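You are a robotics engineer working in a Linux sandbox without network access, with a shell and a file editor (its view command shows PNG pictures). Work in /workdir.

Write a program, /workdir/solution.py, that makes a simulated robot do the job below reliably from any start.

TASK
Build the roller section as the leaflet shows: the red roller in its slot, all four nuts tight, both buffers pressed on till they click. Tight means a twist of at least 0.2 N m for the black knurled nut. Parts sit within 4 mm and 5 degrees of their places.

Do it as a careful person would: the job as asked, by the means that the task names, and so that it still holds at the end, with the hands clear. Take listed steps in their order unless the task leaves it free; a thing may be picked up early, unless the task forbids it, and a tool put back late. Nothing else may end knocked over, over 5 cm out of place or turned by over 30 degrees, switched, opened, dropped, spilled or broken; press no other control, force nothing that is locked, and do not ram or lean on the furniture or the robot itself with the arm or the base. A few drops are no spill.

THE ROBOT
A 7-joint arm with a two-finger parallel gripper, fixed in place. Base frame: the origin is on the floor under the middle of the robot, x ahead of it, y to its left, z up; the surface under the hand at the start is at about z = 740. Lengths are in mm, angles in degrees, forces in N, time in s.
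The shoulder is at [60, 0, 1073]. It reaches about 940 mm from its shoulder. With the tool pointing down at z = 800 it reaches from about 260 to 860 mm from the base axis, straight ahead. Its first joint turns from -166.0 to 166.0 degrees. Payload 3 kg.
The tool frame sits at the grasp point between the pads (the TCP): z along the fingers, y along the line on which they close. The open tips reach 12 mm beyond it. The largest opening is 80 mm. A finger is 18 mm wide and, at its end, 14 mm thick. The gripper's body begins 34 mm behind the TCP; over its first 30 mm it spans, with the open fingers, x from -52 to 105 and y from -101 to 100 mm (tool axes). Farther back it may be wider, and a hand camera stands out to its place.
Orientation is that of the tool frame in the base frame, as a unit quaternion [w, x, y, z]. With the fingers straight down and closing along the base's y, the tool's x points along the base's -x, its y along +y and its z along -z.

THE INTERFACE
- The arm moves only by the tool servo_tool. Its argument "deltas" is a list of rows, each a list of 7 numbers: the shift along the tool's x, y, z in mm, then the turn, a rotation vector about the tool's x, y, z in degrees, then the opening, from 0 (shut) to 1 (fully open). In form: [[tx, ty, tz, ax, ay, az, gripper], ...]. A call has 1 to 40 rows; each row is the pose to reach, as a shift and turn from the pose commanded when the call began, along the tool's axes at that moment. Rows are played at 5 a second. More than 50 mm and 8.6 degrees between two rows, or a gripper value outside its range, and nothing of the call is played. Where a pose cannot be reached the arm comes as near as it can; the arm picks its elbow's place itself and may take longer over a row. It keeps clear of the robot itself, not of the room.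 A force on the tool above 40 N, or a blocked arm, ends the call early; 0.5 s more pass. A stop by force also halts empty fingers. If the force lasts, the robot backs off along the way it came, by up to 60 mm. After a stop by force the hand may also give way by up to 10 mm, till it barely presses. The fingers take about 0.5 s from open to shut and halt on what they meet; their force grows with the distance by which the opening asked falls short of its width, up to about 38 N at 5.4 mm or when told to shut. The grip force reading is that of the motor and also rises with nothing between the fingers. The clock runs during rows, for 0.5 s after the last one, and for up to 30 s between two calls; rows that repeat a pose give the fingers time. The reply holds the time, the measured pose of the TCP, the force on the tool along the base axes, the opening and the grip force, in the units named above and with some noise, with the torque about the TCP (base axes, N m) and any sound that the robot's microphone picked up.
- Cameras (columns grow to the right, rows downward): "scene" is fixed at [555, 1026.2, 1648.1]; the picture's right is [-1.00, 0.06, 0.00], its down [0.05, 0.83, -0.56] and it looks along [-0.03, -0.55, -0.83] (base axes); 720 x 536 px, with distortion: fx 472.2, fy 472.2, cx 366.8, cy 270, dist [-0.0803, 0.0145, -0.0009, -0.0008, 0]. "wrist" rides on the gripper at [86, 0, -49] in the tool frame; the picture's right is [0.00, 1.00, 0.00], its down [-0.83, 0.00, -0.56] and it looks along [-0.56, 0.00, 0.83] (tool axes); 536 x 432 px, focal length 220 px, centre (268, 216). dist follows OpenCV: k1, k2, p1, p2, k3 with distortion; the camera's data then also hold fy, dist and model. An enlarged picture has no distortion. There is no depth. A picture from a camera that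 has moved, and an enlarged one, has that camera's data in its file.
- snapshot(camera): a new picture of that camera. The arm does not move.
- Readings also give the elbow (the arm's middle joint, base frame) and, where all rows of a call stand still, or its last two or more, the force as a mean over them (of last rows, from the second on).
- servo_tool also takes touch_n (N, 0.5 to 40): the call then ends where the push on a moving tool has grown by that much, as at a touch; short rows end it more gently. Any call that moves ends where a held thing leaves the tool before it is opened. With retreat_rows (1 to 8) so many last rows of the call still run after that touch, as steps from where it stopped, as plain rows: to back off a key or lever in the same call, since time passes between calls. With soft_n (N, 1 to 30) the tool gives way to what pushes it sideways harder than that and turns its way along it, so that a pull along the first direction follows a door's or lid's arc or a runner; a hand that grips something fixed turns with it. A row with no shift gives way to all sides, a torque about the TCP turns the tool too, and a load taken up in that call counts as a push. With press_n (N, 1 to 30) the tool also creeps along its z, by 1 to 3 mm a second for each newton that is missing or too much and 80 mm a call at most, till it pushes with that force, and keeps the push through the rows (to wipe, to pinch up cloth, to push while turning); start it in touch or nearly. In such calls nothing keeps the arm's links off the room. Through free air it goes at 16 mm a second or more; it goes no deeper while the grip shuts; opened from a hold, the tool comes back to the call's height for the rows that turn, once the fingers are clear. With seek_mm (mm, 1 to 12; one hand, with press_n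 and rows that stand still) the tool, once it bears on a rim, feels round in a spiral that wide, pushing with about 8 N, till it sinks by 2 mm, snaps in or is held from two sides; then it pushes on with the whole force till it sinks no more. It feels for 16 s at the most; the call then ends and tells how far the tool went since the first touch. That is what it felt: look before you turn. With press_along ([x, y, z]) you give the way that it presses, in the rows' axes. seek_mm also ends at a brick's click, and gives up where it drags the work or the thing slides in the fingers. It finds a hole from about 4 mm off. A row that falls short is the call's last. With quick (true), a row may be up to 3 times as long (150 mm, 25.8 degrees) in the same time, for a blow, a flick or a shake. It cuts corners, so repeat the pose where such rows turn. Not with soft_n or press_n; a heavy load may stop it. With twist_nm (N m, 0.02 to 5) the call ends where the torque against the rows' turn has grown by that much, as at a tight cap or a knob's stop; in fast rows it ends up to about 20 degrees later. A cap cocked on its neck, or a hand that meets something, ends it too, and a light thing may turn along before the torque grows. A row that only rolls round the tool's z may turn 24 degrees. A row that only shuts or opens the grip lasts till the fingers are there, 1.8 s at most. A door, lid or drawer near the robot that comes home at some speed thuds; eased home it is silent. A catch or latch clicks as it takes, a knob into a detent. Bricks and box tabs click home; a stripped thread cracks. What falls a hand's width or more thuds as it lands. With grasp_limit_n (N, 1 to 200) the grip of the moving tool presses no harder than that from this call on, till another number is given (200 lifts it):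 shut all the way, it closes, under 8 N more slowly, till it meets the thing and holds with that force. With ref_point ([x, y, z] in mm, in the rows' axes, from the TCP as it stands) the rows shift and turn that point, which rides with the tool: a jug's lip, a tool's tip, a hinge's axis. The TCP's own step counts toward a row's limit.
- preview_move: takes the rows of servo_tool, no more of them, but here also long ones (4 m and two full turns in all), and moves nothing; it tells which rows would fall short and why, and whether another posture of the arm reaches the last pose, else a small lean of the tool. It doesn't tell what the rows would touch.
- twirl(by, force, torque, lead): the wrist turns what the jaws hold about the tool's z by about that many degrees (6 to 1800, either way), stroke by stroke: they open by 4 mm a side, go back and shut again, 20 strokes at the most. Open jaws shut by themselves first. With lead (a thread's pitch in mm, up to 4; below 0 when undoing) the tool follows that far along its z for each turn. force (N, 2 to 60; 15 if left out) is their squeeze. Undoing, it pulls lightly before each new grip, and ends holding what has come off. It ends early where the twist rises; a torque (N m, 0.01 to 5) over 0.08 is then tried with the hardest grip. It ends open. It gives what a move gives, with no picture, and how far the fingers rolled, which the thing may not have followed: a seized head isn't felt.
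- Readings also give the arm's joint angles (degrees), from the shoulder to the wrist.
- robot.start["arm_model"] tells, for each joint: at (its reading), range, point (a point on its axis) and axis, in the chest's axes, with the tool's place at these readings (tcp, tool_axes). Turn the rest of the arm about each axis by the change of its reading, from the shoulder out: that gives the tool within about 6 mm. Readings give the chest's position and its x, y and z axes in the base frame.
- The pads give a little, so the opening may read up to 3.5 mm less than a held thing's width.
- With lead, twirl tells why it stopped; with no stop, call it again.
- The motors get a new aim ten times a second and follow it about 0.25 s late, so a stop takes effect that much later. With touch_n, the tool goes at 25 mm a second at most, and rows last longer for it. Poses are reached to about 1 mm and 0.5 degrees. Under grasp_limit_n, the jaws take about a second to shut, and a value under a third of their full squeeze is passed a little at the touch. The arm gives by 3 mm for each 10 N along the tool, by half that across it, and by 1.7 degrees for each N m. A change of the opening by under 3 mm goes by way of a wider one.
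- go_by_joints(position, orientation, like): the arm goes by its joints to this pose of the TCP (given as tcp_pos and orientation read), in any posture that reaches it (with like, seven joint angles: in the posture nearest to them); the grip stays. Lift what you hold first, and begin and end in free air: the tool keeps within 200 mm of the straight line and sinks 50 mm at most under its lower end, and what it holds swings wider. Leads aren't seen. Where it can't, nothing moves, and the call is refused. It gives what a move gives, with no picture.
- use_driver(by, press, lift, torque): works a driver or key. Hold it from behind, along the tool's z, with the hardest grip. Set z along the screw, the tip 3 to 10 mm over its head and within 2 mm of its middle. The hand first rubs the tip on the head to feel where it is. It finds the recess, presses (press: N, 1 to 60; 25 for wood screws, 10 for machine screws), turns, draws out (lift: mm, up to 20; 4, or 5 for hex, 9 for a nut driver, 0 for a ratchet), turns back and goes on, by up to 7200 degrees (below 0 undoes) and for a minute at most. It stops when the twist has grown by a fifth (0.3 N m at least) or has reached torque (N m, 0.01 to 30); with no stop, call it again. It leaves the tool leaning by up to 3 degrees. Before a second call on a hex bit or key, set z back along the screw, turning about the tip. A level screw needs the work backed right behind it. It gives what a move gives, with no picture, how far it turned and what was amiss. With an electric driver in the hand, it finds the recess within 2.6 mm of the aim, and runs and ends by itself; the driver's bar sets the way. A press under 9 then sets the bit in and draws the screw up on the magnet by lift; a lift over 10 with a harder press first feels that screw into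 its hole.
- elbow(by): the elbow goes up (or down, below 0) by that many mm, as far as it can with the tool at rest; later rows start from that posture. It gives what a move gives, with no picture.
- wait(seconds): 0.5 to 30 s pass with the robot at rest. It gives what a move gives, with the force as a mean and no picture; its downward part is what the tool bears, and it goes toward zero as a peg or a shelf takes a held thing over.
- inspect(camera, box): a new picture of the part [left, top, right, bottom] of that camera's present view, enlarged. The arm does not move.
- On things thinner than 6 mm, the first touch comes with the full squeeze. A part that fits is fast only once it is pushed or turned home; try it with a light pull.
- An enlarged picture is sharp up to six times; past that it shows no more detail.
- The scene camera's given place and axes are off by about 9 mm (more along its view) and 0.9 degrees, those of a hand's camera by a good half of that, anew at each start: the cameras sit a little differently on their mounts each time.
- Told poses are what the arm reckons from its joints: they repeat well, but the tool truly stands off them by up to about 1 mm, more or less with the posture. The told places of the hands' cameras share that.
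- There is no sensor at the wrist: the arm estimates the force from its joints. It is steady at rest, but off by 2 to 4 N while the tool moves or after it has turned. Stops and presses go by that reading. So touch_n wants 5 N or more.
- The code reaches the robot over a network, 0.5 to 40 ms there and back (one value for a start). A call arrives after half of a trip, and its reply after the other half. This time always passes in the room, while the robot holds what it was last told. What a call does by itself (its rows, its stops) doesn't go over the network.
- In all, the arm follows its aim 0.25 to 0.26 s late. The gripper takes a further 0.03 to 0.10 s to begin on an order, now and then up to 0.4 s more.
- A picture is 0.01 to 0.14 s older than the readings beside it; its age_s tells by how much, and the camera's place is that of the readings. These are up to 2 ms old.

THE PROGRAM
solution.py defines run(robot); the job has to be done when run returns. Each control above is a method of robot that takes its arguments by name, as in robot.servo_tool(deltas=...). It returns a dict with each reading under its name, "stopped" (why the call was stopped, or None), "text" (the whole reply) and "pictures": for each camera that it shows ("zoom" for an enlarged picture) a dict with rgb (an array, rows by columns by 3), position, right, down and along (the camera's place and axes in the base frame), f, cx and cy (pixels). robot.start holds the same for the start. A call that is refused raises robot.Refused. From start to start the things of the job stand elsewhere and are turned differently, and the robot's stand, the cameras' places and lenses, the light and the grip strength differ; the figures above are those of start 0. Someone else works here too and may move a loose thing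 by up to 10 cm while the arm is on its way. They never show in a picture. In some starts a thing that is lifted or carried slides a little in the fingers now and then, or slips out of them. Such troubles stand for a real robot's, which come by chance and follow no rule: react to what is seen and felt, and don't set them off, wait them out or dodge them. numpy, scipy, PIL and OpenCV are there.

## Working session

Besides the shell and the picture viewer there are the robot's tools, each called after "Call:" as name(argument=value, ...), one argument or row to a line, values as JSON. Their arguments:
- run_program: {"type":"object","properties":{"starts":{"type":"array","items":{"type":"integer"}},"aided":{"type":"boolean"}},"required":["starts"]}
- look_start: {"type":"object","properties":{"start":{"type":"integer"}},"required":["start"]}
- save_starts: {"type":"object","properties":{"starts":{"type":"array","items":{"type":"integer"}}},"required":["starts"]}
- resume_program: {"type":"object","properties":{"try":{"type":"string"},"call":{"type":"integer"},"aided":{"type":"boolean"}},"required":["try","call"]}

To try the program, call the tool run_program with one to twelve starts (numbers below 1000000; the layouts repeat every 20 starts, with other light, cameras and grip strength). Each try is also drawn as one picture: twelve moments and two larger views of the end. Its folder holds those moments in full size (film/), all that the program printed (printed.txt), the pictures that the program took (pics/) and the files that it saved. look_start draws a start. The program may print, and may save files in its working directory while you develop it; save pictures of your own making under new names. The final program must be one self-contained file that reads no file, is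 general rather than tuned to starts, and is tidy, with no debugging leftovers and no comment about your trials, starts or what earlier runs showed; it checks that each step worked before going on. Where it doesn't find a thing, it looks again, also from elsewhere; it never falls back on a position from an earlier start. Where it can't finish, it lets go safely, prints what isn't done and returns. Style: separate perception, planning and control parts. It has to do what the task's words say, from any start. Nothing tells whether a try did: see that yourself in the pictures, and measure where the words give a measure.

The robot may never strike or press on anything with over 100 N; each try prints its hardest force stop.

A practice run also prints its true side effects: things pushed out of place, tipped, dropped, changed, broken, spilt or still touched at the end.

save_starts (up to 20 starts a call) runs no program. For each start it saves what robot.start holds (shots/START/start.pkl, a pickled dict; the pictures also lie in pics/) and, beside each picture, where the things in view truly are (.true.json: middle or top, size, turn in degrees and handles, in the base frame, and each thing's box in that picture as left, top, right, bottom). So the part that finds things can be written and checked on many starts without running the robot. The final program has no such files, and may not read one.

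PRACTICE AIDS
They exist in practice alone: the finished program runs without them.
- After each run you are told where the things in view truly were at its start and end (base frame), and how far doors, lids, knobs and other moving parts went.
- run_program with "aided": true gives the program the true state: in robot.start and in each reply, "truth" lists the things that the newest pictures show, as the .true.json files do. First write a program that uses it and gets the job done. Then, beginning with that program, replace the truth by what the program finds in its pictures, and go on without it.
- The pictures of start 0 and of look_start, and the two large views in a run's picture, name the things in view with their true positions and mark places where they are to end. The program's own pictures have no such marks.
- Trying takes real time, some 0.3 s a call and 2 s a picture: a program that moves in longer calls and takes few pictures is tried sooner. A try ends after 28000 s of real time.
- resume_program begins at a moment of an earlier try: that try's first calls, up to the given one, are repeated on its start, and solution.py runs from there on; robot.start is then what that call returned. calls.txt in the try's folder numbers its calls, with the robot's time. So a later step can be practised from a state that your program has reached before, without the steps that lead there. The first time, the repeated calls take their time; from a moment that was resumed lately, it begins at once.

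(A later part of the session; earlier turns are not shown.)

```bash
cd /workdir; cat src/3_control.py; cat src/4_job.py
```

```text
# ======================================================================================
# Control
# ======================================================================================

ROLL_STEP, STROKE, RETURN_LIFT = 23.9, 167.0, 12.0
# The pads slip on a nut at about 0.0145 N m for each N of grip, so this grip tightens it well without harm.
LIGHT_GRIP, WINDING_GRIP, FULL_GRIP = 12, 30, 200


class Arm:
    """Moves the tool and keeps the latest readings. pose is where the tool is, aim where it was last told to be."""

    def __init__(self, robot):
        self.robot = robot
        self.opening, self.clicked = robot.start['gripper_width'], False
        self.note(robot.start)

    def note(self, reply):
        w, x, y, z = reply['orientation']
        self.aim = self.pose = self.reading = Pose(reply['tcp_pos'], Rotation.from_quat([x, y, z, w]).as_matrix())
        self.width, self.elbow = reply['gripper_width'], np.array(reply['elbow'])
        self.stopped = reply['stopped']
        for sound in re.findall(r'snap|click|pop', ' '.join(re.findall(r'heard:.*', reply['text']))):
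            self.clicked = sound != 'pop'

    def play(self, poses, **guards):
        """Plays the poses as rows and tells whether nothing stopped them."""
        while poses:
            rows = []
            for pose in poses[:40]:
                row = [*self.aim.local(pose.p), *rotvec(self.aim.R.T @ pose.R), min(self.opening / FULL_OPENING, 1)]
                if np.linalg.norm(row[3:6]) > 170:
                    break
                rows.append([float(value) for value in row])
            self.note(self.robot.servo_tool(deltas=rows, **guards))
            if self.stopped and 'left the tool' in self.stopped:
                raise Trouble('the part slipped out of the fingers')
            if self.stopped:
                return False
            last, poses = poses[len(rows) - 1], poses[len(rows):]
            if apart(self.pose, last) < 1.8:
                self.aim = last.shifted(0.25 * (self.pose.p - last.p)).turned(0.25 * rotvec(self.pose.R @ last.R.T))
        return True

    def move(self, *stops, step=45.0, rest=1):
        """Goes through free air by way of the stops, and rests for so many rows at the last. With the tool
        aslant the elbow drifts to the side, so then it is raised again every few rows."""
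        aslant = max(angle_between(pose.z, -Z) for pose in (self.aim, *stops)) > 27
        poses = [pose for a, b in zip((self.aim, *stops), stops) for pose in straight(a, b, step, 6 if aslant else 8)]
        poses += [stops[-1]] * rest
        batch = 12 if aslant else len(poses)
        for first in range(0, len(poses), batch):
            if first:
                self.raise_elbow()
            if not self.play(poses[first:first + batch]):
                raise Trouble(f'a move was stopped: {self.stopped}')
        if apart(self.pose, stops[-1]) > 12:
            raise Trouble('a move fell short')

    def settle(self, goal):
        """Goes to goal as exactly as the arm can."""
        for _ in range(2):
            self.move(goal, step=15, rest=2)
            if apart(self.pose, goal) < 1.2:
                break

    def feel(self, goal, step, force):
        """Goes towards goal till it meets that force, and tells how far short of it the tool stayed."""
        self.play(straight(self.aim, goal, step) + [goal], touch_n=force)
        return np.linalg.norm(goal.p - self.pose.p)

    def set_fingers(self, opening, force=FULL_GRIP):
        self.opening = opening
        self.play([self.aim] * 3, grasp_limit_n=force)

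    def press(self, force, **search):
        """Pushes straight down with that force."""
        self.play([self.aim] * 8, press_n=force, press_along=(self.aim.R.T @ -Z).tolist(), **search)

    def wind(self, start, opening, gently=False):
        """One clockwise stroke of the wrist: grips at start, turns, opens and turns back, lifted clear of the pins.
        Returns how far it turned and, for a gentle stroke, whether the pads rode up on the knurls of a nut that
        would not follow."""
        self.opening, slipped = 0, False
        self.play([start] * 3, grasp_limit_n=WINDING_GRIP)
        if gently:
            widths = [self.width]
            while len(widths) < 20 and not slipped:
                self.roll([3])
                widths.append(self.width)
                slipped = min(widths[-2:]) - min(widths) > 0.25
            self.roll(np.linspace(0, 1.3 * KNURL_PITCH, 8))
        else:
            self.roll([*np.arange(ROLL_STEP, STROKE, ROLL_STEP), STROKE], twist_nm=1.0)
        turned, self.opening = wrap(heading(start.x) - heading(self.aim.x), 90), opening
        back = np.linspace(0, -turned, int(abs(turned) / ROLL_STEP) + 2)
        if not self.roll([0, 0, *back, -turned, -turned], RETURN_LIFT * np.r_[0, 0, np.ones(len(back)), 0.4, 0]):
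            raise Trouble(f'a move was stopped: {self.stopped}')
        return turned, slipped

    def tug(self):
        """Grips what is between the fingers, pulls lightly and lets go. Tells whether it held."""
        start, opening = self.aim, self.opening
        self.set_fingers(0)
        held = self.feel(start.shifted(Z * 8), 1, 7) > 3
        self.feel(start, 1, 7)
        self.set_fingers(opening)
        return held

    def roll(self, angles, lifts=0, **guards):
        steps = [Pose(-Z * lift, turn(Z * angle)) for angle, lift in np.broadcast(angles, lifts)]
        return self.play([self.aim @ step for step in steps], **guards)

    def raise_elbow(self):
        """Brings the elbow back up if it has drifted to the side."""
        model = posture(self.pose)
        if model and model[0][2] - self.elbow[2] > 6:
            self.note(self.robot.elbow(by=float(model[0][2] - self.elbow[2])))


class Eyes:
    """Takes pictures with the scene camera and the hand camera."""

    def __init__(self, robot, arm):
        self.robot, self.arm = robot, arm
        self.scene = Camera('scene', robot.start['pictures']['scene'])
        self.wrist = Camera('wrist', robot.start['pictures']['wrist'])
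        self.wrist.learn_mount(self.wrist.picture, arm.reading)
        self.bench = np.array([r * bearing(a) + Z * BENCH_Z for r in range(500, 950, 30) for a in range(-60, 90, 3)])

    def view(self, camera, picture, weight=1.0):
        if camera.on_hand:
            camera.learn_mount(picture, self.arm.reading)
            self.arm.pose = camera.tool_at(picture)
        hand = hand_solids(self.arm.pose, self.arm.width)
        blockers = hand[:1] + hand[len(HAND_BODY):] if camera.on_hand else hand
        return View(camera, picture, told_pose(picture), blockers, weight)

    def look(self, camera):
        view = self.view(camera, self.robot.snapshot(camera=camera.name)['pictures'][camera.name])
        view.balance(self.bench)
        return view

    def zoom(self, camera, points, weight=1.0):
        """An enlarged view of the points and a little round them, in a list that is empty if they are out of sight."""
        told = (self.arm.pose @ camera.mount).shifted(camera.offset) if camera.on_hand else told_pose(camera.picture)
        whole = View(camera, camera.picture, told, [])
        points = points[whole.shows(points)]
        if not len(points):
            return []
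        pixels, border = whole.project(points), 14 * whole.scale(points)[:, None]
        low, high = (pixels - border).min(axis=0), (pixels + border).max(axis=0)
        size = whole.size * np.clip(((high - low) / whole.size).max(), 1 / 5.5, 1)
        corner = np.clip((low + high - size) / 2, 0, whole.size - size)
        box = [int(value) for value in (*corner, *(corner + size))]
        return [self.view(camera, self.robot.inspect(camera=camera.name, box=box)['pictures']['zoom'], weight)]

# ======================================================================================
# The job
# ======================================================================================

HIGH_Z, ATTEMPTS = 1110.0, 10
BAR_SEARCH = 0.9 * np.array([0 * X, Y, -Y, X, -X])


class Job:
    def __init__(self, robot):
        self.troubles = (Trouble, robot.Refused)
        self.arm = Arm(robot)
        self.eyes = Eyes(robot, self.arm)
        self.world, self.grip, self.picked_at = None, None, None
        self.seats, self.started, self.way_made_for = [], None, None
        self.surveys, self.misses = 0, collections.Counter()

    # ---- Getting to know the bench ----

    def begin(self):
        """Finds the frame and the leaflet, reads the leaflet and trues up both cameras on the frame."""
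        arm, eyes = self.arm, self.eyes
        arm.opening = FULL_OPENING
        arm.move(Pose((*arm.pose.p[:2], max(HIGH_Z, arm.pose.p[2])), arm.pose.R))
        frame = self.find_frame()
        eyes.bench = frame(grid(np.arange(-450, 450, 20), np.arange(-140, 200, 20), (0,)))
        views, leaflet = [], None
        for second in (False, True):
            views += self.overview(frame, second)
            frame = spot_frame(views[-3], Chart(frame, (300, 300), 4)) or frame
            frame, seen = true_up_wrist(views, frame)
            leaflet = find_leaflet(views, Chart(frame, (500, 500), 6))
            if leaflet and seen > 0.6:
                break
        else:
            raise Trouble('the frame and the leaflet could not both be made out')
        self.world = World(frame, leaflet)
        red_slot = self.read_leaflet()
        close = []
        for tool in calibration_poses(frame):
            self.travel(tool)
            end = np.sign(frame.local(tool.p)[0]) * grid((110, 215), (-55, 55), (0,))
            close += [eyes.look(eyes.wrist), *eyes.zoom(eyes.wrist, frame(end + Z * 40))]
        self.world.frame, seen = true_up_wrist(views + close, frame)
        if seen < 0.6:
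            raise Trouble('the frame could not be measured')
        self.seats = plan_seats(self.world, red_slot)
        self.true_up_scene()
        self.take_stock(views + [eyes.look(eyes.scene)])

    def find_frame(self):
        """Looks for the frame with the scene camera, and failing that with the hand camera from several places."""
        arm, eyes = self.arm, self.eyes
        chart = Chart(upright((400, 0, BENCH_Z)), (700, 1000), 6)
        for azimuth in (None, 0, 40, 80, -40, -80):
            if azimuth is not None:
                arc = np.linspace(heading(arm.pose.p - SHOULDER), azimuth, 4)[1:]
                arm.move(*[tool_pose(SHOULDER * X + 520 * bearing(angle) + Z * HIGH_Z, angle + 180) for angle in arc])
            for camera in (eyes.scene, eyes.wrist):
                frame = spot_frame(eyes.look(camera), chart)
                if frame:
                    return frame
        raise Trouble('the frame is nowhere to be seen')

    def overview(self, frame, second):
        views = []
        for tool in overview_poses(frame, second):
            self.travel(tool)
            views.append(self.eyes.look(self.eyes.wrist))
        return views

    def true_up_scene(self):
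        eyes, frame = self.eyes, self.world.frame
        self.travel(overview_poses(frame, False)[0])
        views = [eyes.look(eyes.scene)]
        aim_scene(views[0], frame)
        for end in (-1, 1):
            views += eyes.zoom(eyes.scene, frame(grid((30 * end, 225 * end), (-66, 66), (0, 50))))
        true_up_scene(views, frame)

    def read_leaflet(self):
        eyes, leaflet = self.eyes, self.world.leaflet
        panel = leaflet @ SHEET @ Pose(TOP_VIEW_MIDDLE)
        corners = panel(grid(*[(-half, half) for half in TOP_VIEW_HALF], (0,)))
        for back, rise in ((230, 200), (260, 240), (200, 170)):
            place = panel.p - back * leaflet.y + Z * rise
            self.travel(tool_pose(place, heading(place - SHOULDER) + 345))
            for camera in (eyes.wrist, eyes.scene):
                slot = read_red_slot(eyes.zoom(camera, corners), leaflet)
                if slot is not None:
                    return slot
        raise Trouble('the leaflet could not be read')

    def take_stock(self, views):
        """Notes where the loose parts and the wooden holders are."""
        world = self.world
        chart = Chart(world.frame, (620, 400), 3)
        world.loose = []
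        for kind in KINDS:
            missing = kind.count - sum(part.kind is kind for part in world.fitted)
            world.loose += find_parts(views, kind, missing, chart, world)
        from_above = [view for view in views if view.camera.on_hand]
        world.wood, world.spots = Wood(from_above, chart, world.solids()), open_spots(from_above, chart, world)

    def survey(self):
        """Looks over the whole bench again, every other time from other places."""
        self.surveys += 1
        views = self.overview(self.world.frame, self.surveys % 2 == 0)
        self.world.leaflet = find_leaflet(views, Chart(self.world.frame, (500, 500), 6)) or self.world.leaflet
        self.take_stock(views + [self.eyes.look(self.eyes.scene)])

    # ---- Moving about ----

    def travel(self, goal, step=45):
        arm = self.arm
        load = self.grip and self.grip.load()
        stops = self.world.route(arm.pose, goal, max(arm.width, arm.opening), load) if self.world else [goal]
        if stops:
            arm.move(*stops, step=min(step, 30) if load else step)
        arm.raise_elbow()

    def close_views(self, part):
        """Enlarged views of a part from where the hand is; a bar gets a whole view and one for each end."""
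        eyes, corners = self.eyes, part.corners()
        if part.kind is not BAR:
            return eyes.zoom(eyes.wrist, corners)
        return [eyes.look(eyes.wrist), *[view for end in bar_ends(part) for view in eyes.zoom(eyes.wrist, end)]]

    def locate(self, part, doubt):
        """The part as it is seen from where the hand is. The scene camera only helps with a bar's slope."""
        views = self.close_views(part)
        for end in bar_ends(part) if part.kind is BAR else ():
            views += self.eyes.zoom(self.eyes.scene, end, weight=0.03)
        return refit(views, part.kind, part.pose, doubt, self.world.solids(), WIDE)

    def inspect(self, part):
        """The part as it is seen from two places close by, or None."""
        world, views = self.world, []
        self.arm.opening = FULL_OPENING
        for tool in inspection_poses(world, part):
            self.travel(tool)
            views += self.close_views(part)
        found = measure(views, part, world)
        found.views = views
        return found if found.seen >= part.kind.proof else None

    # ---- Picking up ----

    def find_part(self, seat):
        """The loose part that is to go into the seat, measured from close by."""
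        world = self.world
        if not any(part.kind is seat.kind for part in world.loose):
            self.survey()
        part = choose_part(world, seat, self.arm.pose)
        if not part:
            raise Trouble(f'no loose {seat.kind.name} is in sight')
        self.examine(part)
< truncated lines 316-336 >
... self.grip, self.picked_at = Grip(part, grasp.hold), arm.pose
        arm.move(arm.pose.shifted(Z * 25), step=10)
        if part.kind is BAR:
            arm.move(arm.pose.shifted(Z * 45), step=20)

    def lay_in_the_open(self, part, plan):
        """Moves a part that lies awkwardly to where the hand can take it properly."""
        grasp, rest = plan
        self.take(part, grasp)
        self.arm.feel(self.line_up(rest).shifted(-Z * 2), 2, 7)
        self.let_go()
        self.world.loose.append(rest.part)

    def examine(self, part):
        """Measures a loose part from close by."""
        found = self.inspect(part)
        if not found or self.world.doubtful(found):
            self.world.phantoms.append(part)
            self.lose_track(part)
        part.pose, part.seen, part.views = found.pose, found.seen, found.views

    def forget(self, kind):
        """Drops what is known of the loose parts of a kind, so that they will be looked for again."""
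        self.world.loose = [part for part in self.world.loose if part.kind is not kind]

    def lose_track(self, part):
        self.forget(part.kind)
        raise Trouble(f'the {part.kind.name} is not where it was')

    def grasp(self, part, grasp):
        """Goes down to the part, takes a last look and grips it."""
        arm = self.arm
        self.travel(backed(grasp.tool, STANDOFF))
        arm.opening = grasp.opening
        tool = arm.feel(backed(grasp.tool, 24), 20, 10) < 3 and self.last_look(part, grasp.tool)
        there = tool and arm.feel(tool, 4, 7) < 2.5
        if there:
            arm.set_fingers(0)
        if not there or abs(arm.width - grasp.hold.width) > 3.8:
            self.world.failed_grasps.append(grasp.tool)
            arm.set_fingers(grasp.opening)
            arm.move(backed(grasp.tool, STANDOFF), step=20)
            self.lose_track(part)

    def last_look(self, part, tool):
        """The grasp corrected by one more picture, or None if the part has gone."""
        view, solids = self.eyes.look(self.eyes.wrist), self.world.solids(without=part)
        if refit([view], part.kind, part.pose, (1.5, 1.5, 0.3), solids, NARROW).seen < 0.8 * part.kind.proof:
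            return None
        found = refit(part.views + [view], part.kind, part.pose, (3, 3, 0.3), solids, NARROW)
        return tool.shifted(found.pose.p - part.pose.p)

    def pull_clear(self, bar, plan):
        """Pulls a bar out by its end to where its middle can be gripped."""
        arm, (grasp, stops) = self.arm, plan
        self.grasp(bar, grasp)
        try:
            for stop in stops:
                if arm.feel(stop, 5, 15) > 6:
                    raise Trouble('the bar caught on something')
        finally:
            arm.set_fingers(grasp.opening + 8)
            arm.move(arm.pose.shifted(Z * STANDOFF), step=20)
            self.survey()

    def slide_out(self, nut, plan):
        """Puts the shut fingers lightly on a nut, and slides it out of its corner or tips it over."""
        arm, (tool, shift, lying) = self.arm, plan
        self.travel(backed(tool, STANDOFF))
        arm.set_fingers(0)
        if arm.feel(backed(tool, 10), 20, 10) < 3 and arm.feel(backed(tool, -4), 2, 6) < 7:
            touch = arm.pose.shifted(-1.2 * Z)
            arm.feel(touch, 1, 15)
            arm.feel(touch.shifted(shift), 2, 20)
            nut.pose = lying
        arm.move(backed(arm.pose, STANDOFF), step=20)

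    # ---- Putting in ----

    def measure_grip(self):
        """Sees how the part sits in the fingers now."""
        arm, grip = self.arm, self.grip
        if arm.width < grip.width / 2:
            raise Trouble(f'the {grip.kind.name} has left the fingers')
        found = self.locate(Part(grip.kind, arm.pose @ grip.tool.inverse()), (0.7, 4, 2))
        if found.seen < 0.6 * grip.kind.proof:
            self.put_back()
            raise Trouble(f'the {grip.kind.name} cannot be made out in the fingers')
        grip.tool = found.pose.inverse() @ arm.pose

    def line_up(self, seat):
        """Brings the part over its seat, and returns the tool's pose that would seat it."""
        arm, rise, goal = self.arm, Z * (seat.entry + 7), None
        for looks in range(5):
            earlier, goal = goal, plan_placing(self.world, seat, self.grip, arm.pose)
            if not goal:
                self.put_back()
                raise Trouble(f'the {seat.kind.name} sits badly in the fingers')
            if apart(arm.pose, goal.shifted(rise)) > 30:
                self.travel(goal.shifted(rise + Z * 12))
                if arm.feel(goal.shifted(rise), 10, 10) > 8:
                    self.put_back()
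                    raise Trouble(f'something is in the way over the place of {seat.name}')
            arm.settle(goal.shifted(rise))
            if earlier and apart(earlier, goal, max(seat.kind.half)) < 2 * looks:
                return goal
            self.measure_grip()
        raise Trouble(f'the {seat.kind.name} keeps shifting in the fingers')

    def place(self, seat):
        """Lowers the part into its seat and lets go."""
        self.arm.clicked = False
        goal = self.line_up(seat)
        lower = {BAR: self.lower_bar, NUT: self.lower_nut, BUFFER: self.lower_buffer}.get(seat.kind, self.lower_roller)
        if not lower(goal, seat):
            self.misses[seat] += 1
            self.arm.move(goal.shifted(Z * (seat.entry + 10)), step=8)
            if self.misses[seat] % (len(BAR_SEARCH) if seat.kind is BAR else 2) == 0:
                self.put_back()
            raise Trouble(f'{seat.name} did not go down into its place')
        self.let_go()

    def lower_roller(self, goal, seat):
        return self.arm.feel(goal.shifted(Z * 12), 5, 7) < 3 and self.arm.feel(goal, 2, 7) < 4

    def lower_bar(self, goal, seat):
        """Goes down onto the studs, aiming a little differently after each miss, and then on past the hubs."""
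        arm, frame = self.arm, self.world.frame
        goal = goal.shifted(frame.R @ BAR_SEARCH[self.misses[seat] % len(BAR_SEARCH)])
        if arm.feel(goal.shifted(Z * 10), 2, 7) > 2:
            return False
        self.measure_grip()
        holes = seat.pose.local((arm.pose @ self.grip.tool.inverse())([X * STUD_X, -X * STUD_X]))
        if holes[:, 2].max() > seat.entry - 4:
            return False
        outward = 0.6 * unit(level(seat.pose.p - frame.p))
        arm.feel(goal.shifted(outward + Z * 9), 1, 7)
        arm.feel(goal.shifted(outward + Z * 4), 1, 7)
        return True

    def make_way(self, bar_seat):
        """Slides each roller away from the bar's side, or else the bar may come to rest on its hub."""
        arm = self.arm
        seats = [seat for seat in self.seats if seat.kind in ROLLERS]
        for seat in sorted(seats, key=lambda seat: np.linalg.norm(seat.pose.p - arm.pose.p)):
            arm.opening = FULL_OPENING
            tool = plan_making_way(self.world, seat, bar_seat, arm.pose)
            if tool:
                self.travel(tool, step=20)
                arm.set_fingers(0, LIGHT_GRIP)
                missing = arm.width < DRUM_LENGTH - 8
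                arm.set_fingers(FULL_OPENING)
                if missing:
                    self.world.fitted.remove(seat.part)
                    self.lose_track(seat.part)
        arm.move(arm.aim.shifted(Z * 45), step=20)
        self.way_made_for = bar_seat

    def lower_nut(self, goal, seat):
        if self.arm.feel(goal, 1.5, 6) > 2.5:
            self.arm.press(8, seek_mm=4)
        return self.arm.pose.p[2] - goal.p[2] < 2.5

    def lower_buffer(self, goal, seat):
        """Slips the buffer over its pin. It is let go before it clicks, since a rigid grip could work it loose."""
        arm, rise = self.arm, 7
        if arm.feel(goal.shifted(Z * rise), 1.5, 7) > 6:
            arm.press(8, seek_mm=4)
        return arm.pose.p[2] - goal.p[2] < rise + 6

    def let_go(self):
        self.arm.set_fingers(self.grip.release)
        self.grip = None
        self.arm.move(self.arm.pose.shifted(Z * 20), self.arm.pose.shifted(Z * 60), step=15)

    def put_back(self):
        """Sets the held part down where it was taken from."""
        kind = self.grip.kind
        self.travel(self.picked_at.shifted(Z * STANDOFF))
        self.arm.feel(self.picked_at, 3, 7)
        self.let_go()
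        self.forget(kind)

    # ---- Making fast ----

    def find_on_post(self, seat, over):
        """From the tool pose over, sees that the nut or buffer is on its stud or pin, and how high it still sits."""
        self.travel(over)
        found = self.locate(Part(seat.kind, seat.part.pose.shifted(Z * 4)), (0.7, 4, 3))
        off = found.pose.p - seat.part.pose.p
        self.started = seat if found.seen > 0.8 * seat.kind.proof and np.linalg.norm(level(off)) < 3 else None
        if not self.started:
            self.forget(seat.kind)
            raise Trouble(f'{seat.name} is not on its post')
        return off[2]

    def tighten(self, seat):
        """Runs the nut down its whole thread, and turns on till the fingers have slipped on it three times."""
        arm, opening = self.arm, 2 * NUT.half[0] + 6
        down = tool_pose(seat.part.pose.p + Z * 11, heading(seat.pose.p - SHOULDER) + ROLL_MIDDLE + 105)
        height = self.find_on_post(seat, down.shifted(Z * 52))
        left, slips = np.clip(height + 1.5, 0, NUT_TRAVEL), 0
        arm.opening = opening
        arm.settle(down.shifted(Z * 21))
        if arm.feel(down.shifted(Z * left), 3, 7) > 2.5:
            arm.move(down.shifted(Z * 67), step=15)
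            raise Trouble(f'the fingers do not fit round {seat.name}')
        if height < 3 and not arm.tug():
            arm.move(down.shifted(Z * 67), step=15)
            self.world.loose.append(Part(NUT, seat.part.pose.turned(X * 180), 1.0, sided=True))
            self.started = None
            raise Trouble(f'{seat.name} has not taken the thread, so it is to be turned over')
        gently = False
        for _ in range(30):
            turned, slipped = arm.wind(down.shifted(Z * max(left - 0.3, 0)), opening, gently)
            left, slips = left - THREAD_PITCH * turned / 360, (slips + 1) * slipped
            gently = slipped or (left < -0.5 and not gently)
            if slips == 3 or left < -4:
                break
        arm.move(arm.aim.shifted(Z * 20), arm.aim.shifted(Z * 60), step=15)
        turned_past_the_end = left < -4 and height < 2
        if slips < 3 and not turned_past_the_end:
            raise Trouble(f'{seat.name} did not come tight')

    def press_home(self, seat):
        """Presses on the buffer's top with shut fingers till it clicks."""
        arm = self.arm
        top = tool_pose(seat.pose.p + Z * (BUFFER.half[2] + TIP), heading(seat.pose.p - SHOULDER) + ROLL_MIDDLE + 45)
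        self.find_on_post(seat, top.shifted(Z * 45))
        arm.set_fingers(0)
        arm.feel(top.shifted(Z * 12), 5, 7)
        arm.feel(top.shifted(-Z * 4), 1.5, 12)
        for force in (18, 28):
            if not arm.clicked:
                arm.press(force)
        arm.move(top.shifted(Z * 15), top.shifted(Z * 45), step=15)
        arm.set_fingers(FULL_OPENING / 2)
        if not arm.clicked:
            raise Trouble(f'{seat.name} did not click')

    def check(self, seat):
        """Looks whether the part is in its place, and if it does not seem so, looks again from elsewhere."""
        found = self.locate(seat.part, (2, 2, 3))
        if not seat.holds(found):
            found = self.inspect(seat.part)
        if not found or not seat.holds(found):
            self.forget(seat.kind)
            if found and seat is not self.started:
                self.world.loose.append(found)
            raise Trouble(f'{seat.name} is not in its place')
        self.world.fitted.append(seat.part)

    def bring(self, seat):
        """Fetches a part and puts it in, unless one has already fallen into place."""
        for moves in itertools.count():
            if self.grip:
                return self.place(seat)
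            if moves == 4:
                raise Trouble(f'the {seat.kind.name} could not be taken up')
            part = self.find_part(seat)
            if seat.holds(part) and not part.sided:
                return self.world.loose.remove(part)
            self.fetch(part, seat)

    def install(self, seat):
        """Fits one part; one that is already on its stud or pin is only made fast."""
        if seat.kind is BAR and seat is not self.way_made_for:
            self.make_way(seat)
        if seat is not self.started:
            self.bring(seat)
        if seat.kind is NUT:
            self.tighten(seat)
        elif seat.kind is BUFFER:
            self.press_home(seat)
        self.check(seat)

    def recover(self, seat):
        """After trouble: notes whether the part is still held, and gets the hand into the open. A nut or buffer
        that was lost close by its post may have dropped onto it."""
        arm = self.arm
        arm.set_fingers(arm.opening)
        if self.grip and arm.width < self.grip.width / 2:
            self.forget(self.grip.kind)
            self.grip = None
            if seat.kind in (NUT, BUFFER) and np.linalg.norm(level(arm.pose.p - seat.pose.p)) < 15:
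                self.started = seat
        lowest = BENCH_Z + 130
        if arm.pose.p[2] < lowest:
            arm.feel(Pose((*arm.pose.p[:2], lowest), arm.pose.R), 10, 25)

    def pending(self):
        return [seat for seat in self.seats if seat.part not in self.world.fitted]

    def build(self):
        try:
            self.begin()
        except self.troubles as trouble:
            print(f'looking round: {trouble}')
            self.begin()
        failures = collections.Counter()
        while self.pending():
            seat = self.pending()[0]
            try:
                self.install(seat)
            except self.troubles as trouble:
                print(f'{seat.name}: {trouble}')
                self.recover(seat)
                failures[seat] += 1
                if failures[seat] == ATTEMPTS:
                    raise Trouble(f'{seat.name} could not be fitted') from trouble

    def withdraw(self):
        """Sets down whatever is still held and takes the hand away from the work."""
        try:
            if self.grip:
                self.put_back()
            if self.world:
                self.travel(overview_poses(self.world.frame, False)[0])
        except self.troubles:
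            if self.grip:
                self.arm.feel(Pose((*self.arm.pose.p[:2], BENCH_Z), self.arm.pose.R), 5, 7)
                self.arm.set_fingers(self.grip.release)
            self.arm.feel(self.arm.pose.shifted(Z * 100), 10, 25)


def run(robot):
    job = Job(robot)
    try:
        job.build()
        print('The roller section is built.')
    except job.troubles as trouble:
        print(f'Stopped: {trouble}. Not done: {", ".join(seat.name for seat in job.pending()) or "everything"}.')
    finally:
        job.withdraw()
```

```bash
cd /workdir; cat src/2_planning.py; cat dev/midway.py
```

```text
# ======================================================================================
# Planning
# ======================================================================================

SHOULDER, UPPER_ARM, FOREARM, WRIST_OFFSET, WRIST_HEIGHT = np.array([60.0, 0, 1073]), 326.6, 392.8, 88.0, 207.0
FOREARM_KINK, LINK_RADIUS = 12.1, 65.0
ROLL_MIDDLE, ROLL_RANGE = 225.0, 156.0
DOWN = np.diag([1.0, -1.0, -1.0])
STANDOFF, CARRY_HEIGHT = 70.0, 26.0
# A part counts as an obstacle once this share of its outline has been seen.
KNOWN = 0.6


def tool_pose(p, yaw, lean=(0, 0, 0)):
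    """The tool pointing down with its x heading along yaw, then tipped by the rotation vector lean."""
    return Pose(p, turn(lean) @ turn(Z * yaw) @ DOWN)


def yaw_and_lean(tool):
    """Undoes tool_pose, counting the yaw so that it runs with the last joint."""
    lean = shortest_turn(-Z, tool.z)
    return wrap(heading(turn(-lean) @ tool.x), heading(tool.p - SHOULDER) + ROLL_MIDDLE), lean


def straight(start, goal, step, turn_step=8.0):
    """Poses from start to goal, eased at both ends, that never take the last joint past its stop."""
    (yaw0, lean0), (yaw1, lean1) = yaw_and_lean(start), yaw_and_lean(goal)
    angle = np.hypot(yaw1 - yaw0, np.linalg.norm(lean1 - lean0))
    need = max(np.linalg.norm(goal.p - start.p) / step, angle / turn_step)
    count = int(np.ceil(need)) + 2 if need > 1 else 1
    k = np.arange(count) + 0.5
    shares = np.cumsum(np.minimum(np.minimum(k, count - k), 2))
    return [tool_pose(start.p + s * (goal.p - start.p), yaw0 + s * (yaw1 - yaw0), lean0 + s * (lean1 - lean0))
            for s in shares / shares[-1]]


def way_through(stops, step):
    return stops[:1] + [pose for a, b in zip(stops, stops[1:]) for pose in straight(a, b, step)]


def posture(tool):
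    """With the elbow up: elbow, wrist, the last joint's distance from its middle, and how far the wrist is bent.
    None if the pose is out of reach."""
    flange = tool.p - WRIST_HEIGHT * tool.z
    forearm = unit(flange - SHOULDER)
    for _ in range(3):
        outward = unit(forearm - (forearm @ tool.z) * tool.z)
        wrist = flange - WRIST_OFFSET * outward
        span, way = np.linalg.norm(wrist - SHOULDER), unit(wrist - SHOULDER)
        if span > UPPER_ARM + FOREARM - 12:
            return None
        hinge = unit(np.cross(way, Z))
        lift = np.degrees(np.arccos((UPPER_ARM ** 2 + span ** 2 - FOREARM ** 2) / (2 * UPPER_ARM * span)))
        elbow = SHOULDER + UPPER_ARM * turn(hinge * lift) @ way
        forearm = turn(-hinge * FOREARM_KINK) @ unit(wrist - elbow)
    return elbow, wrist, wrap(heading(tool.R.T @ outward) - ROLL_MIDDLE), angle_between(forearm, tool.z)


@functools.cache
def hand_skin(opening):
    """Points on the hand in the tool's axes, and the room that each of them should keep."""
    body = [Solid.spanning(Pose(), *span).skin(7 if span[1][2] > -60 else 16) for span in HAND_BODY]
    fingers = np.vstack([solid.skin(4) for solid in finger_solids(Pose(), opening)])
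    points = np.vstack([*body, fingers])
    return points, np.where(np.arange(len(points)) < len(points) - len(fingers), 2.5, 0.5)


class World:
    """What is known of the bench: the frame, the leaflet, the wooden holders and the parts."""

    def __init__(self, frame, leaflet):
        self.frame, self.leaflet, self.wood, self.spots = frame, leaflet, None, []
        self.loose, self.fitted, self.phantoms, self.failed_grasps = [], [], [], []

    def assembly(self):
        return frame_solids(self.frame) + [solid for part in self.fitted for solid in part.solids()]

    def solids(self, without=None):
        parts = [solid for part in self.loose + self.fitted if part is not without and part.seen > KNOWN
                 for solid in part.solids()]
        return frame_solids(self.frame) + leaflet_solids(self.leaflet) + parts

    def gaps(self, points, solids):
        """Each point's distance from the bench and the solids; only small distances are exact."""
        gaps = points[:, 2] - self.frame.p[2]
        middle = points.mean(axis=0)
        radius = np.linalg.norm(points - middle, axis=1).max() + 20
        for solid in solids:
            if solid.distance(middle[None])[0] < radius:
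                gaps = np.minimum(gaps, solid.distance(points))
        return gaps

    def credit(self, part):
        """How much to believe in a part: less where a close look has shown nothing before."""
        misses = [other for other in self.phantoms if np.linalg.norm(other.pose.p - part.pose.p) < 30]
        return part.seen - 0.3 * sum(other.kind is part.kind for other in misses)

    def doubtful(self, part):
        """Whether this is a nut that may only be imagined, as black on the dark frame easily is."""
        return part.kind is NUT and self.by_frame(part) and part.seen < NUT.sure

    def in_range(self, point):
        """Whether the hand might get at something there: not too far off, and not behind the leaflet."""
        x, y, _ = self.leaflet.local(point)
        return np.linalg.norm(level(point - SHOULDER)) < 940 and (abs(x) > LEAFLET_HALF + 10 or y < 5)

    def has_room_for(self, part):
        """Whether a part could be there: not inside the frame, and not afloat."""
        fixed = self.assembly()
        lowest = part.corners()[:, 2].min() - self.frame.p[2]
        resting = lowest < 24 or self.gaps(part.corners(), fixed).min() < 5
        core = part.pose(0.75 * part.kind.faces[0].corners) - Z * np.clip(lowest, -10, 0)
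        return resting and np.mean(self.gaps(core, fixed) < -2.5) < 0.05

    def by_frame(self, part):
        return (abs(self.frame.local(part.pose.p)[:2]) < np.add(PLATE_HALF, 30)).all()

    def accounted_for(self, load):
        """Whether the whereabouts of all the parts are known."""
        known = [part for part in self.loose + self.fitted if part.seen > KNOWN]
        return all(sum(part.kind is kind for part in [*known, load]) >= kind.count for kind in KINDS)

    def clearance(self, tool, opening, solids):
        """The room to spare round the hand and the arm; below zero where the pose is not to be taken."""
        arm = posture(tool)
        if arm is None or abs(arm[2]) > ROLL_RANGE:
            return -np.inf
        joints = (SHOULDER, arm[0], arm[1], tool.p - WRIST_HEIGHT * tool.z)
        links = np.vstack([np.linspace(a, b, 15) for a, b in zip(joints, joints[1:])])
        skin, keep = hand_skin(round(opening))
        points = tool(skin)
        gaps = self.gaps(points, solids)
        if self.wood:
            gaps = np.minimum(gaps, self.wood.distance(points))
        # A slanting tool makes the arm sway, the more so if the wrist is nearly straight.
        sway = LINK_RADIUS + max(angle_between(tool.z, -Z) - (20 if arm[3] > 20 else 0), 0)
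        return min((gaps - keep).min(), leaflet_solids(self.leaflet)[0].distance(links).min() - sway)

    def open_approach(self, tool, opening, solids):
        """Whether the hand can come to the pose along its own axis."""
        return all(self.clearance(backed(tool, by), opening, solids) > 0 for by in (0, 12, 35, STANDOFF))

    def route(self, start, goal, opening, load=None):
        """Poses to pass on the way from start to goal. load is a carried part, posed in the tool's axes."""
        solids, skin = self.solids(), load and np.vstack([solid.skin(6) for solid in load.solids()])

        def room(tool):
            gap = self.clearance(tool, opening, solids)
            return min(gap, self.gaps(tool(skin), solids).min()) if load else gap

        needed = min(8, room(start) - 1, room(goal) - 1)
        turning_place = self.frame.p - 40 * self.leaflet.y
        low, high = sorted((start.p[2], goal.p[2]))
        ways = list(itertools.product((high, high + 40, low + 100, low, high + 100, high + 220),
                                      ([], [Pose(turning_place, start.R)], [Pose(turning_place, goal.R)])))
        may_roll = load and load.kind is not BAR
        if may_roll:
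            detours = (self.ways_down_frame if load.kind in ROLLERS else self.ways_round_frame)(start, goal)
            ways[:0] = itertools.product((high, high + 15, high + 40), detours)
        for height, detour in ways:
            stops = [start, *[Pose((*place.p[:2], height), place.R) for place in (start, *detour, goal)], goal]
            if all(room(tool) >= needed for tool in way_through(stops, 25)):
                if may_roll and self.accounted_for(load):
                    stops = [start, *self.lowered(way_through(stops[1:-1], 15), start, goal, load, room), goal]
                return [b for a, b in zip(stops, stops[1:]) if apart(a, b) > 0.01]
        raise Trouble('there is no clear way for the arm')

    def lowered(self, way, start, goal, load, room):
        """The way brought down as near to the bench as there is room for, so that a load has no long fall."""
        def lowest(tool):
            while tool(load.corners())[:, 2].min() > self.frame.p[2] + CARRY_HEIGHT + 4 and room(tool) > 14:
                tool = tool.shifted(-4 * Z)
            return tool.p[2]

        heights = np.array([start.p[2], *map(lowest, way), goal.p[2]])
        heights = np.max([heights[:-2], heights[1:-1], heights[2:]], axis=0)
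        steps = np.arange(len(way))
        heights = (heights - 18 * abs(steps - steps[:, None])).max(axis=1)
        return [Pose((*tool.p[:2], height), tool.R) for tool, height in zip(way, heights)]

    def ways_down_frame(self, start, goal):
        """A detour that brings a roller in from the frame's end, where one that slips just drops onto the rails."""
        (x, y, _), there = self.frame.local([start.p, goal.p])
        return [[Pose(self.frame((-265, 0, 0)), goal.R)]] if x < 0 and abs(y) > 20 > abs(there[1]) else []

    def ways_round_frame(self, start, goal):
        """Detours that keep a small part from being carried over the rollers, where no finger could follow it."""
        line = self.frame.local(np.linspace(start.p, goal.p, 30))
        if not (abs(line[:, :2]) < (STUD_X - 20, PLATE_HALF[1] + 20)).all(axis=1).any():
            return []
        y = np.sign(line[-1, 1]) * (PLATE_HALF[1] + 45)
        corners = self.frame([(x, y, 0) for x in np.clip(line[[0, -1], 0], -245, 245)])
        return [[Pose(corner, tool.R) for corner, tool in zip(corners, tools)]
                for tools in ((start, goal), (start, start), (goal, goal))]


def backed(tool, by):
    return tool.shifted(-by * tool.z)


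def apart(a, b, lever=57.0):
    """How far two poses differ in mm, with their turn counted at the end of a lever."""
    return np.linalg.norm(a.p - b.p) + lever * np.radians(np.linalg.norm(rotvec(a.R.T @ b.R)))


class Seat:
    """Where a part is set down, how far above that it first meets the frame, and how far it then travels on."""

    def __init__(self, name, kind, pose, entry, travel=0):
        self.name, self.kind, self.pose, self.entry = name, kind, pose, entry
        self.part = Part(kind, pose.shifted(-Z * travel), 1.0)

    def holds(self, part):
        """Whether the part, as it was seen, is in this place."""
        off = np.linalg.norm(part.corners()[:, None] - self.part.corners(), axis=2).min(axis=1).max()
        return part.seen > 0.8 * self.kind.proof and off < 3.5


def plan_seats(world, red_slot):
    """The leaflet's steps in order. The rollers go in from the buffers' end, and the bar farther from the
    leaflet goes on first."""
    frame = world.frame
    sides = (-1, 1) if frame.local(world.leaflet.p)[1] > 0 else (1, -1)
    nut_z = RAIL_TOP + 2 * BAR.half[2] + NUT.half[2] + NUT_TRAVEL
    rollers = [(RED_ROLLER if k == red_slot else GREY_ROLLER, (x, 0, AXLE_Z)) for k, x in enumerate(SLOTS)]
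    bars = [(BAR, (0, side * RAIL_Y, RAIL_TOP + BAR.half[2])) for side in sides]
    nuts = [(NUT, (x, side * RAIL_Y, nut_z)) for side in sides for x in (-STUD_X, STUD_X)]
    buffers = [(BUFFER, (PIN_X, side * PIN_Y, BLOCK_TOP + BUFFER.half[2])) for side in sides]
    groups = (('roller', rollers[::-1], 29), ('bar', bars, STUD_TOP - RAIL_TOP),
              ('nut', nuts, 4.5), ('buffer', buffers, PIN_TOP - BLOCK_TOP))
    return [Seat(f'{name} {number}', kind, frame @ Pose(place), entry, NUT_TRAVEL * (kind is NUT))
            for name, places, entry in groups for number, (kind, place) in enumerate(places, 1)]


class Hold:
    """A way to grip a part: the tool's pose in the part's axes, the width between the pads, and its cost.

    The plain hold comes down the part's z with the pads closing along its y. It may be moved along x, and turned
    as a whole. pitch tips it about the line of closing, and lean sideways, which the closing pads then undo."""

    def __init__(self, width, rise, along=0, pitch=0, lean=0, cost=0, turned=(0, 0, 0)):
        def tool(side_lean):
            return Pose(X * along, turn(turned) @ turn(X * side_lean) @ turn(Y * pitch)) @ tool_pose(Z * rise, 0)

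        self.width, self.tool, self.closed = width, tool(lean), tool(0)
        self.cost = cost + abs(lean) + abs(pitch) / 4


def both_ways(*angles):
    return list(dict.fromkeys(sign * angle for angle in angles for sign in (1, -1)))


# A roller is held by its hubs. A bar is held half a slot off its middle, so that a finger fits between two drums.
HUB_HOLDS = [Hold(74, 18.5, lean=lean, cost=3 * abs(lean)) for lean in both_ways(0, 3)]
CARRYING_HOLDS = {
    GREY_ROLLER: HUB_HOLDS,
    RED_ROLLER: HUB_HOLDS,
    BAR: [Hold(16, 10, along, lean=lean, cost=cost)
          for along, cost in ((-32, 0), (32, 8)) for lean in both_ways(0, 3, 6)],
    NUT: [Hold(26, rise, pitch=pitch, cost=rise) for rise in (12.5, 14) for pitch in both_ways(0, 10, 20)],
    BUFFER: [Hold(24, 16, pitch=pitch) for pitch in both_ways(0, 10, 20)]}

# These holds only serve to bring a part out into the open. The slanting ones also let the hand turn it upright.
DRUM_HOLDS = ([Hold(48, 7, turned=Z * 90, pitch=pitch) for pitch in both_ways(0, 15, 30)]
              + [Hold(48, 20, turned=Z * 90, pitch=pitch) for pitch in both_ways(45, 60)]
              + [Hold(DRUM_LENGTH, 25)])
FREEING_HOLDS = {
    GREY_ROLLER: DRUM_HOLDS,
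    RED_ROLLER: DRUM_HOLDS,
    BAR: [Hold(width, rise, along, lean=lean, turned=X * tipped)
          for width, rise, tipped in ((16, 10, 0), (8, 11, 90))
          for along in both_ways(32, 0, 64) for lean in both_ways(0, 7, 14)],
    NUT: [Hold(26, 15.5, pitch=pitch) for pitch in both_ways(0, 15, 30)]
         + [Hold(26, rise, pitch=pitch) for rise in (6, 12) for pitch in both_ways(90, 70, 58, 46, 135, 150)]
         + [Hold(11, rise, turned=X * 90) for rise in (5, 12)],
    BUFFER: [Hold(24, rise, pitch=pitch) for rise in (5, 10) for pitch in both_ways(90, 70, 110, 130)]
            + [Hold(24, rise, pitch=pitch) for rise in (12, 16) for pitch in both_ways(41, 45)]
            + [Hold(40, rise, turned=X * 90) for rise in (5, 12, 16)] + [Hold(24, 25)]}
# By its end a bar can be dragged, but not lifted level.
END_HOLDS = [Hold(width, rise + shallow, along, pitch, lean, shallow + 189 - abs(along), X * tipped)
             for width, rise, tipped in ((16, 8, 0), (8, 11, 90)) for shallow in (0, 2, 4)
             for along in both_ways(189, 172) for pitch in both_ways(0, 12, 24) for lean in both_ways(0, 7, 14, 21)]
SLIDING_HOLDS = [Hold(0, NUT.half[2] + TIP + 9 * np.sin(np.radians(abs(pitch))), pitch=pitch)
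                 for pitch in both_ways(0, 15)]
# How far a part may be tipped, and which ways it may be turned, when it is set down in the open.
RESTING_ATTITUDES = {GREY_ROLLER: ((0,), (0, 90)), RED_ROLLER: ((0,), (0, 90)), BAR: ((0, 44), (0, 180)),
                     NUT: ((0, 35, 90, 105), (0, 180)), BUFFER: ((0, 12, 90), (0, 180))}


def symmetries(part):
    """The turns that make no difference to a part."""
    if part.kind is BAR:
        return [Pose(R=turn(180 * axis)) for axis in (0 * X, X, Y, Z)]
    flips = (0,) if part.sided else (0, 180)
    return [Pose(R=turn(X * flip) @ turn(np.eye(3)[part.kind.round_axis] * spin))
            for flip in flips for spin in range(0, 360, 15)]


def ranked(part, holds, now):
    """The (tool pose, hold) pairs for a part, the least awkward first."""
    options, yaw_now = [], yaw_and_lean(now)[0]
    for symmetry, hold in itertools.product(symmetries(part), holds):
        tool = part.pose @ symmetry @ hold.tool
        if tool.z[2] < -0.55:
            yaw, lean = yaw_and_lean(tool)
            roll = abs(yaw - heading(tool.p - SHOULDER) - ROLL_MIDDLE)
            cost = hold.cost + np.linalg.norm(lean) + abs(yaw - yaw_now) / 60 + max(0, roll - 100) / 3
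            options.append((cost, tool, hold))
    return [option[1:] for option in sorted(options, key=lambda option: option[0])]


class Grasp:
    def __init__(self, tool, hold, opening):
        self.tool, self.hold, self.opening = tool, hold, opening


def grasps(world, part, holds, now, was=None):
    """Yields the grasps that the hand has room for, those that failed before last of all. A part that is only
    imagined there gives its real self as was."""
    solids = world.solids(without=was or part)
    spares = (7,) if part.kind is NUT else (6,) if part.kind in ROLLERS else (16, 9)

    def failures(option):
        return sum(apart(option[0], failed) < 9 for failed in world.failed_grasps)

    for tool, hold in sorted((option for option in ranked(part, holds, now) if failures(option) < 2), key=failures):
        for opening in hold.width + np.array(spares, float):
            if world.open_approach(tool, opening, solids) and body_clears(tool, part):
                yield Grasp(tool, hold, opening)
                break


def body_clears(tool, part):
    skin, keep = hand_skin(FULL_OPENING)
    return part.solids()[0].distance(tool(skin[keep > 1])).min() > 2


class Grip:
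    """How a part sits in the hand: a hold as it was measured."""

    def __init__(self, part, hold):
        self.part, self.kind, self.tool, self.width, self.cost = part, part.kind, hold.closed, hold.width, 0

    @property
    def release(self):
        """The opening that lets go. A bar that is held on edge needs room to fall flat."""
        return min(self.width + (36 if self.width == 2 * BAR.half[2] else 9), FULL_OPENING)

    def load(self):
        return self.part.at(self.tool.inverse())


def plan_placing(world, seat, grip, now, was=None):
    """The tool's pose that brings the gripped part to its seat, or None."""
    solids, above = world.solids(without=was), {BAR: 8, NUT: 1, BUFFER: 1}.get(seat.kind, 3.5)
    opening = min(grip.release + 5, FULL_OPENING)
    for tool, _ in ranked(grip.part.at(seat.pose), [grip], now):
        if all(world.clearance(tool.shifted(Z * rise), opening, solids) > 0 for rise in (above, 40)):
            return tool
    return None


def plan_pick(world, part, seat, now, was=None):
    """A grasp from which the part can go straight to its seat, or None."""
    usable = {}
    for grasp in grasps(world, part, CARRYING_HOLDS[part.kind], now, was):
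        if grasp.hold not in usable:
            usable[grasp.hold] = plan_placing(world, seat, Grip(part, grasp.hold), now, was or part)
        if usable[grasp.hold]:
            return grasp
    return None


def choose_part(world, seat, now):
    """The loose part to take next, or None: first any that lies on the frame, then those in front of the others."""
    def rank(part):
        depth, distance = world.leaflet.local(part.pose.p)[1], np.linalg.norm(part.pose.p - seat.pose.p)
        return world.credit(part) < KNOWN or world.doubtful(part), depth + 0.3 * distance

    parts = sorted((part for part in world.loose if part.kind is seat.kind), key=rank)
    parts = [part for part in parts if world.by_frame(part) and world.credit(part) > part.kind.sure] or parts
    easy = (part for part in parts if plan_pick(world, squared(part, 25), seat, now, part))
    return next(itertools.chain(easy, parts), None)


def plan_freeing(world, part, seat, now, was=None):
    """For a part that cannot go straight to its seat: a grasp and a resting place in the open, or None. A nut or
    buffer that cannot be set down so that it rights itself is laid crosswise on its side, for a second go.
    A bar is laid along the tops of the rollers."""
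    kind, real, options = part.kind, was or part, {}
    for grasp in grasps(world, part, FREEING_HOLDS[kind] + CARRYING_HOLDS[kind], now, was):
        options.setdefault(grasp.hold, grasp)
    spots = [upright(spot, heading(spot - SHOULDER)) for spot in world.spots]
    spots.sort(key=lambda spot: np.linalg.norm(spot.p - part.pose.p))
    if kind is BAR:
        spots = [world.frame.shifted(Z * (AXLE_Z + GREY_ROLLER.half[2]))]
    for tipped, yaw, spot in itertools.product(*RESTING_ATTITUDES[kind], spots):
        if was and tipped >= 90:
            break
        height = abs(turn(X * tipped) @ kind.half)[2]
        pose = spot @ upright(Z * height, yaw) @ Pose(R=turn(X * tipped))
        rest = Seat('the resting place', kind, pose, 10)
        rest.part = squared(part.at(pose), 45)
        hold = next((hold for hold in options if plan_placing(world, rest, Grip(part, hold), now, real)), None)
        next_step = plan_freeing if tipped >= 90 else plan_pick
        if hold and next_step(world, rest.part, seat, now, real):
            return options[hold], rest
    return None


def plan_sliding(world, nut, seat, now):
    """For a nut that stands on edge, or lies in a corner where no finger fits beside it: the tool's pose with the
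    shut fingers on its top, the shift that tips it over or slides it out, and where it then lies. Or None."""
    solids, heights = world.solids(without=nut), nut.corners()[:, 2]
    if nut.sided or heights.min() > BENCH_Z + Wood.TOPS[0]:
        return None
    top, flat = (upright((*nut.pose.p[:2], z)) for z in (heights.max() - NUT.half[2], heights.min() + NUT.half[2]))
    touches = [grasp.tool for grasp in itertools.islice(grasps(world, nut.at(top), SLIDING_HOLDS, now, nut), 6)]

    def scraping(shift):
        path = np.vstack([nut.at(flat).corners() + Z * 2 + share * shift for share in (0.25, 0.5, 0.75, 1)])
        return np.mean(np.minimum(world.gaps(path, solids), world.wood.distance(path)) < 0)

    shifts = [world.frame.R @ bearing(angle) * distance for distance in (24, 40) for angle in range(0, 360, 45)]
    if abs(nut.pose.z[2]) < 0.5:
        shifts = [unit(level(nut.pose.z)) * distance for distance in both_ways(20)]
    for shift in sorted((shift for shift in shifts if scraping(shift) < scraping(0 * X) + 0.04), key=scraping):
        tool = next((tool for tool in touches if world.clearance(tool.shifted(shift), 0, solids) > 0), None)
        if tool and plan_pick(world, nut.at(flat.shifted(shift)), seat, now, nut):
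            return tool, shift, flat.shifted(shift)
    return None


def plan_making_way(world, roller_seat, bar_seat, now):
    """The tool's pose at which a squeeze of the drum slides a seated roller away from the bar's side, or None."""
    tool = plan_placing(world, roller_seat, Grip(roller_seat.part, Hold(DRUM_LENGTH, 28)), now)
    return tool and tool.shifted(1.4 * unit(level(world.frame.p - bar_seat.pose.p)))


def drags(world, bar, grasp, lift, swing):
    """Yields ever longer ways to drag a bar by its end, as the tool's poses and where the bar then lies: the end is
    lifted, pulled lengthwise, swung about the other end and lowered again."""
    solids, way = world.solids(without=bar), bar.pose.x * np.sign(bar.pose.local(grasp.tool.p)[0])
    small = [part.solids()[0] for part in world.loose if part.kind is not BAR]
    lifted = grasp.tool.shifted(Z * lift)

    def clear(*tools):
        return all(world.clearance(tool, grasp.hold.width, solids) > 0 for tool in tools)

    for distance in range(0, 300, 15):
        pull = unit(level(way)) * distance
        pulled, heel = lifted.shifted(pull), bar.pose.p - BAR.half[0] * way + pull
        if not clear(pulled):
            return
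        swung = pulled.turned(Z * swing, heel)
        lowered = swung.shifted(Z * (2 - lift))
        spine = np.linspace(heel, swung(Z * 8), 60)
        shadow = level(spine) + Z * (BENCH_Z + 18)
        if distance < 30 or any(solid.distance(shadow).min() < BAR.half[1] + 2 for solid in small):
            continue
        lying = bar.pose.shifted(pull * (1 - 15 / distance)).turned(Z * swing, heel)
        if not swing:
            yield [lifted, pulled], lying
        elif clear(swung, lowered) and all(thing.distance(spine).min() > 3 for thing in (*solids, world.wood)):
            yield [lifted, pulled, swung, lowered], lying


def plan_toppling(world, bar, grasp, tool, lying):
    """The tool's poses that raise the end of a bar on edge and tip it over, away from the leaflet if there is room."""
    way, solids = lying.x * np.sign(lying.local(tool.p)[0]), world.solids(without=bar)
    forward = np.sign(np.cross(Z, way) @ world.leaflet.y)
    for roll, rise in itertools.product((40 * forward, -40 * forward), (20, 26, 34)):
        spine = unit(2 * BAR.half[0] * way + Z * rise)
        rolled = tool.turned(spine * (roll + angle_about(way, tool.z, -Z)), tool(Z * 11)).shifted(Z * rise)
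        if world.clearance(rolled, grasp.opening, solids) > 0:
            return [tool.shifted(Z * rise), rolled]
    return None


def plan_pull(world, bar, seat, now):
    """For a bar that the hand cannot take by its middle: a grasp of one end, and the tool's poses that drag it
    into the open and, if it stands on edge, tip it over. None if there is no such way."""
    ends, on_edge = list(itertools.islice(grasps(world, bar, END_HOLDS, now), 6)), abs(bar.pose.z[2]) < 0.7
    for (lift, swing), grasp in itertools.product(((2, 0), (50, 12), (50, -12)), ends):
        for stops, lying in drags(world, bar, grasp, lift, swing):
            flat = upright((*lying.p[:2], BENCH_Z + BAR.half[2]), heading(lying.x)) if on_edge else lying
            if plan_pick(world, Part(BAR, flat), seat, now, bar):
                toppling = plan_toppling(world, bar, grasp, stops[-1], lying) if on_edge else []
                if toppling is not None:
                    return grasp, stops + toppling
    return None


def within_reach(tool):
    """The pose, drawn towards the robot as far as is needed to reach it with ease."""
    outward = unit(level(tool.p - SHOULDER))
    nearer = (tool.shifted(-outward * by) for by in range(0, 400, 10))
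    return next((pose for pose in nearer if posture(pose.shifted(outward * 10))), tool)


def overview_poses(frame, second):
    """High places from which the hand camera sees the whole bench, looking towards the robot or away from it."""
    inward = unit(level(SHOULDER - frame.p))
    places = ((-200, 90), (280, 130), (40, 150)) if second else ((0, -10), (-260, -30), (290, 50))
    points = [frame((x, 0, 340)) + inward * offset for x, offset in places]
    return [within_reach(tool_pose(p, heading(p - SHOULDER) + (180 if second else 335))) for p in points]


def calibration_poses(frame):
    """Low places over both ends of the frame, with the hand turned two ways."""
    yaw = wrap(heading(frame.x), heading(frame.p - SHOULDER) + 270)
    yaw += 0 if abs(yaw - heading(frame.p - SHOULDER) - 270) < 90 else 180
    poses = []
    for end, turned in ((-1, 0), (-1, -90), (1, -90), (1, 0)):
        tool = tool_pose(frame((150 * end, 0, 185)), yaw + turned)
        poses.append(tool.shifted(-25 * tool.x))
    return poses


def inspection_poses(world, part):
    """Two places from which the hand camera sees a part well."""
    middle = part.pose.p
    axis = part.pose.x if part.kind is BAR else world.frame.x
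    yaw = min((wrap(heading(axis) + flip, heading(middle - SHOULDER) + 260) for flip in (0, 180)),
              key=lambda angle: abs(angle - heading(middle - SHOULDER) - 260))
    solids, poses = world.solids(), []
    for side in (-80, 10):
        over = middle + bearing(yaw) * (118 if part.kind is BAR else 0) + side * world.leaflet.y
        options = [tool_pose(over + Z * rise + unit(level(SHOULDER - over)) * pull, yaw)
                   for pull in (0, 50, 100, 160) for rise in (115, 160, 220)]
        poses += itertools.islice((tool for tool in options if world.clearance(tool, FULL_OPENING, solids) > 12), 1)
    return poses

_init1 = Job.__init__
def _init2(self, robot):
    _init1(self, robot)
    w = self.world
    self.arm.note(robot.start); self.arm.opening = robot.start['gripper_width']
    w.fitted = [s.part for s in self.seats[:9]]; self.started = self.seats[9]
    nuts = sorted((p for p in w.loose if p.kind is NUT), key=lambda p: np.linalg.norm(p.pose.p - (301, 668, 753)))
    w.loose = nuts[:1] + [p for p in w.loose if p.kind is BUFFER]
    print('spots', w.spots)
Job.__init__ = _init2
_play = Arm.play
def _play2(self, poses, **g):
    ok = _play(self, poses, **g)
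    if len(poses) > 4 and not g and WATCH:
        q = REC.log[-1][2]['joint angles']
        r = REC._r.snapshot(camera='scene')
        l = [t for t in r.get('truth', []) if 'leaflet' in str(t.get('name'))]
        a = posture(self.pose)
        print('   LEAF', l and l[0].get('middle'), 'q', q, 'elbow', self.elbow, 'model', a and a[0], a and round(a[3]), 'z', self.pose.z)
    return ok
Arm.play = _play2
_t0 = Job.tighten
def _t(self, seat):
    _t.n += 1
    if _t.n > 1: raise SystemError('dev stop')
    _t0(self, seat)
_t.n = 0
Job.tighten = _t
WATCH = True
```

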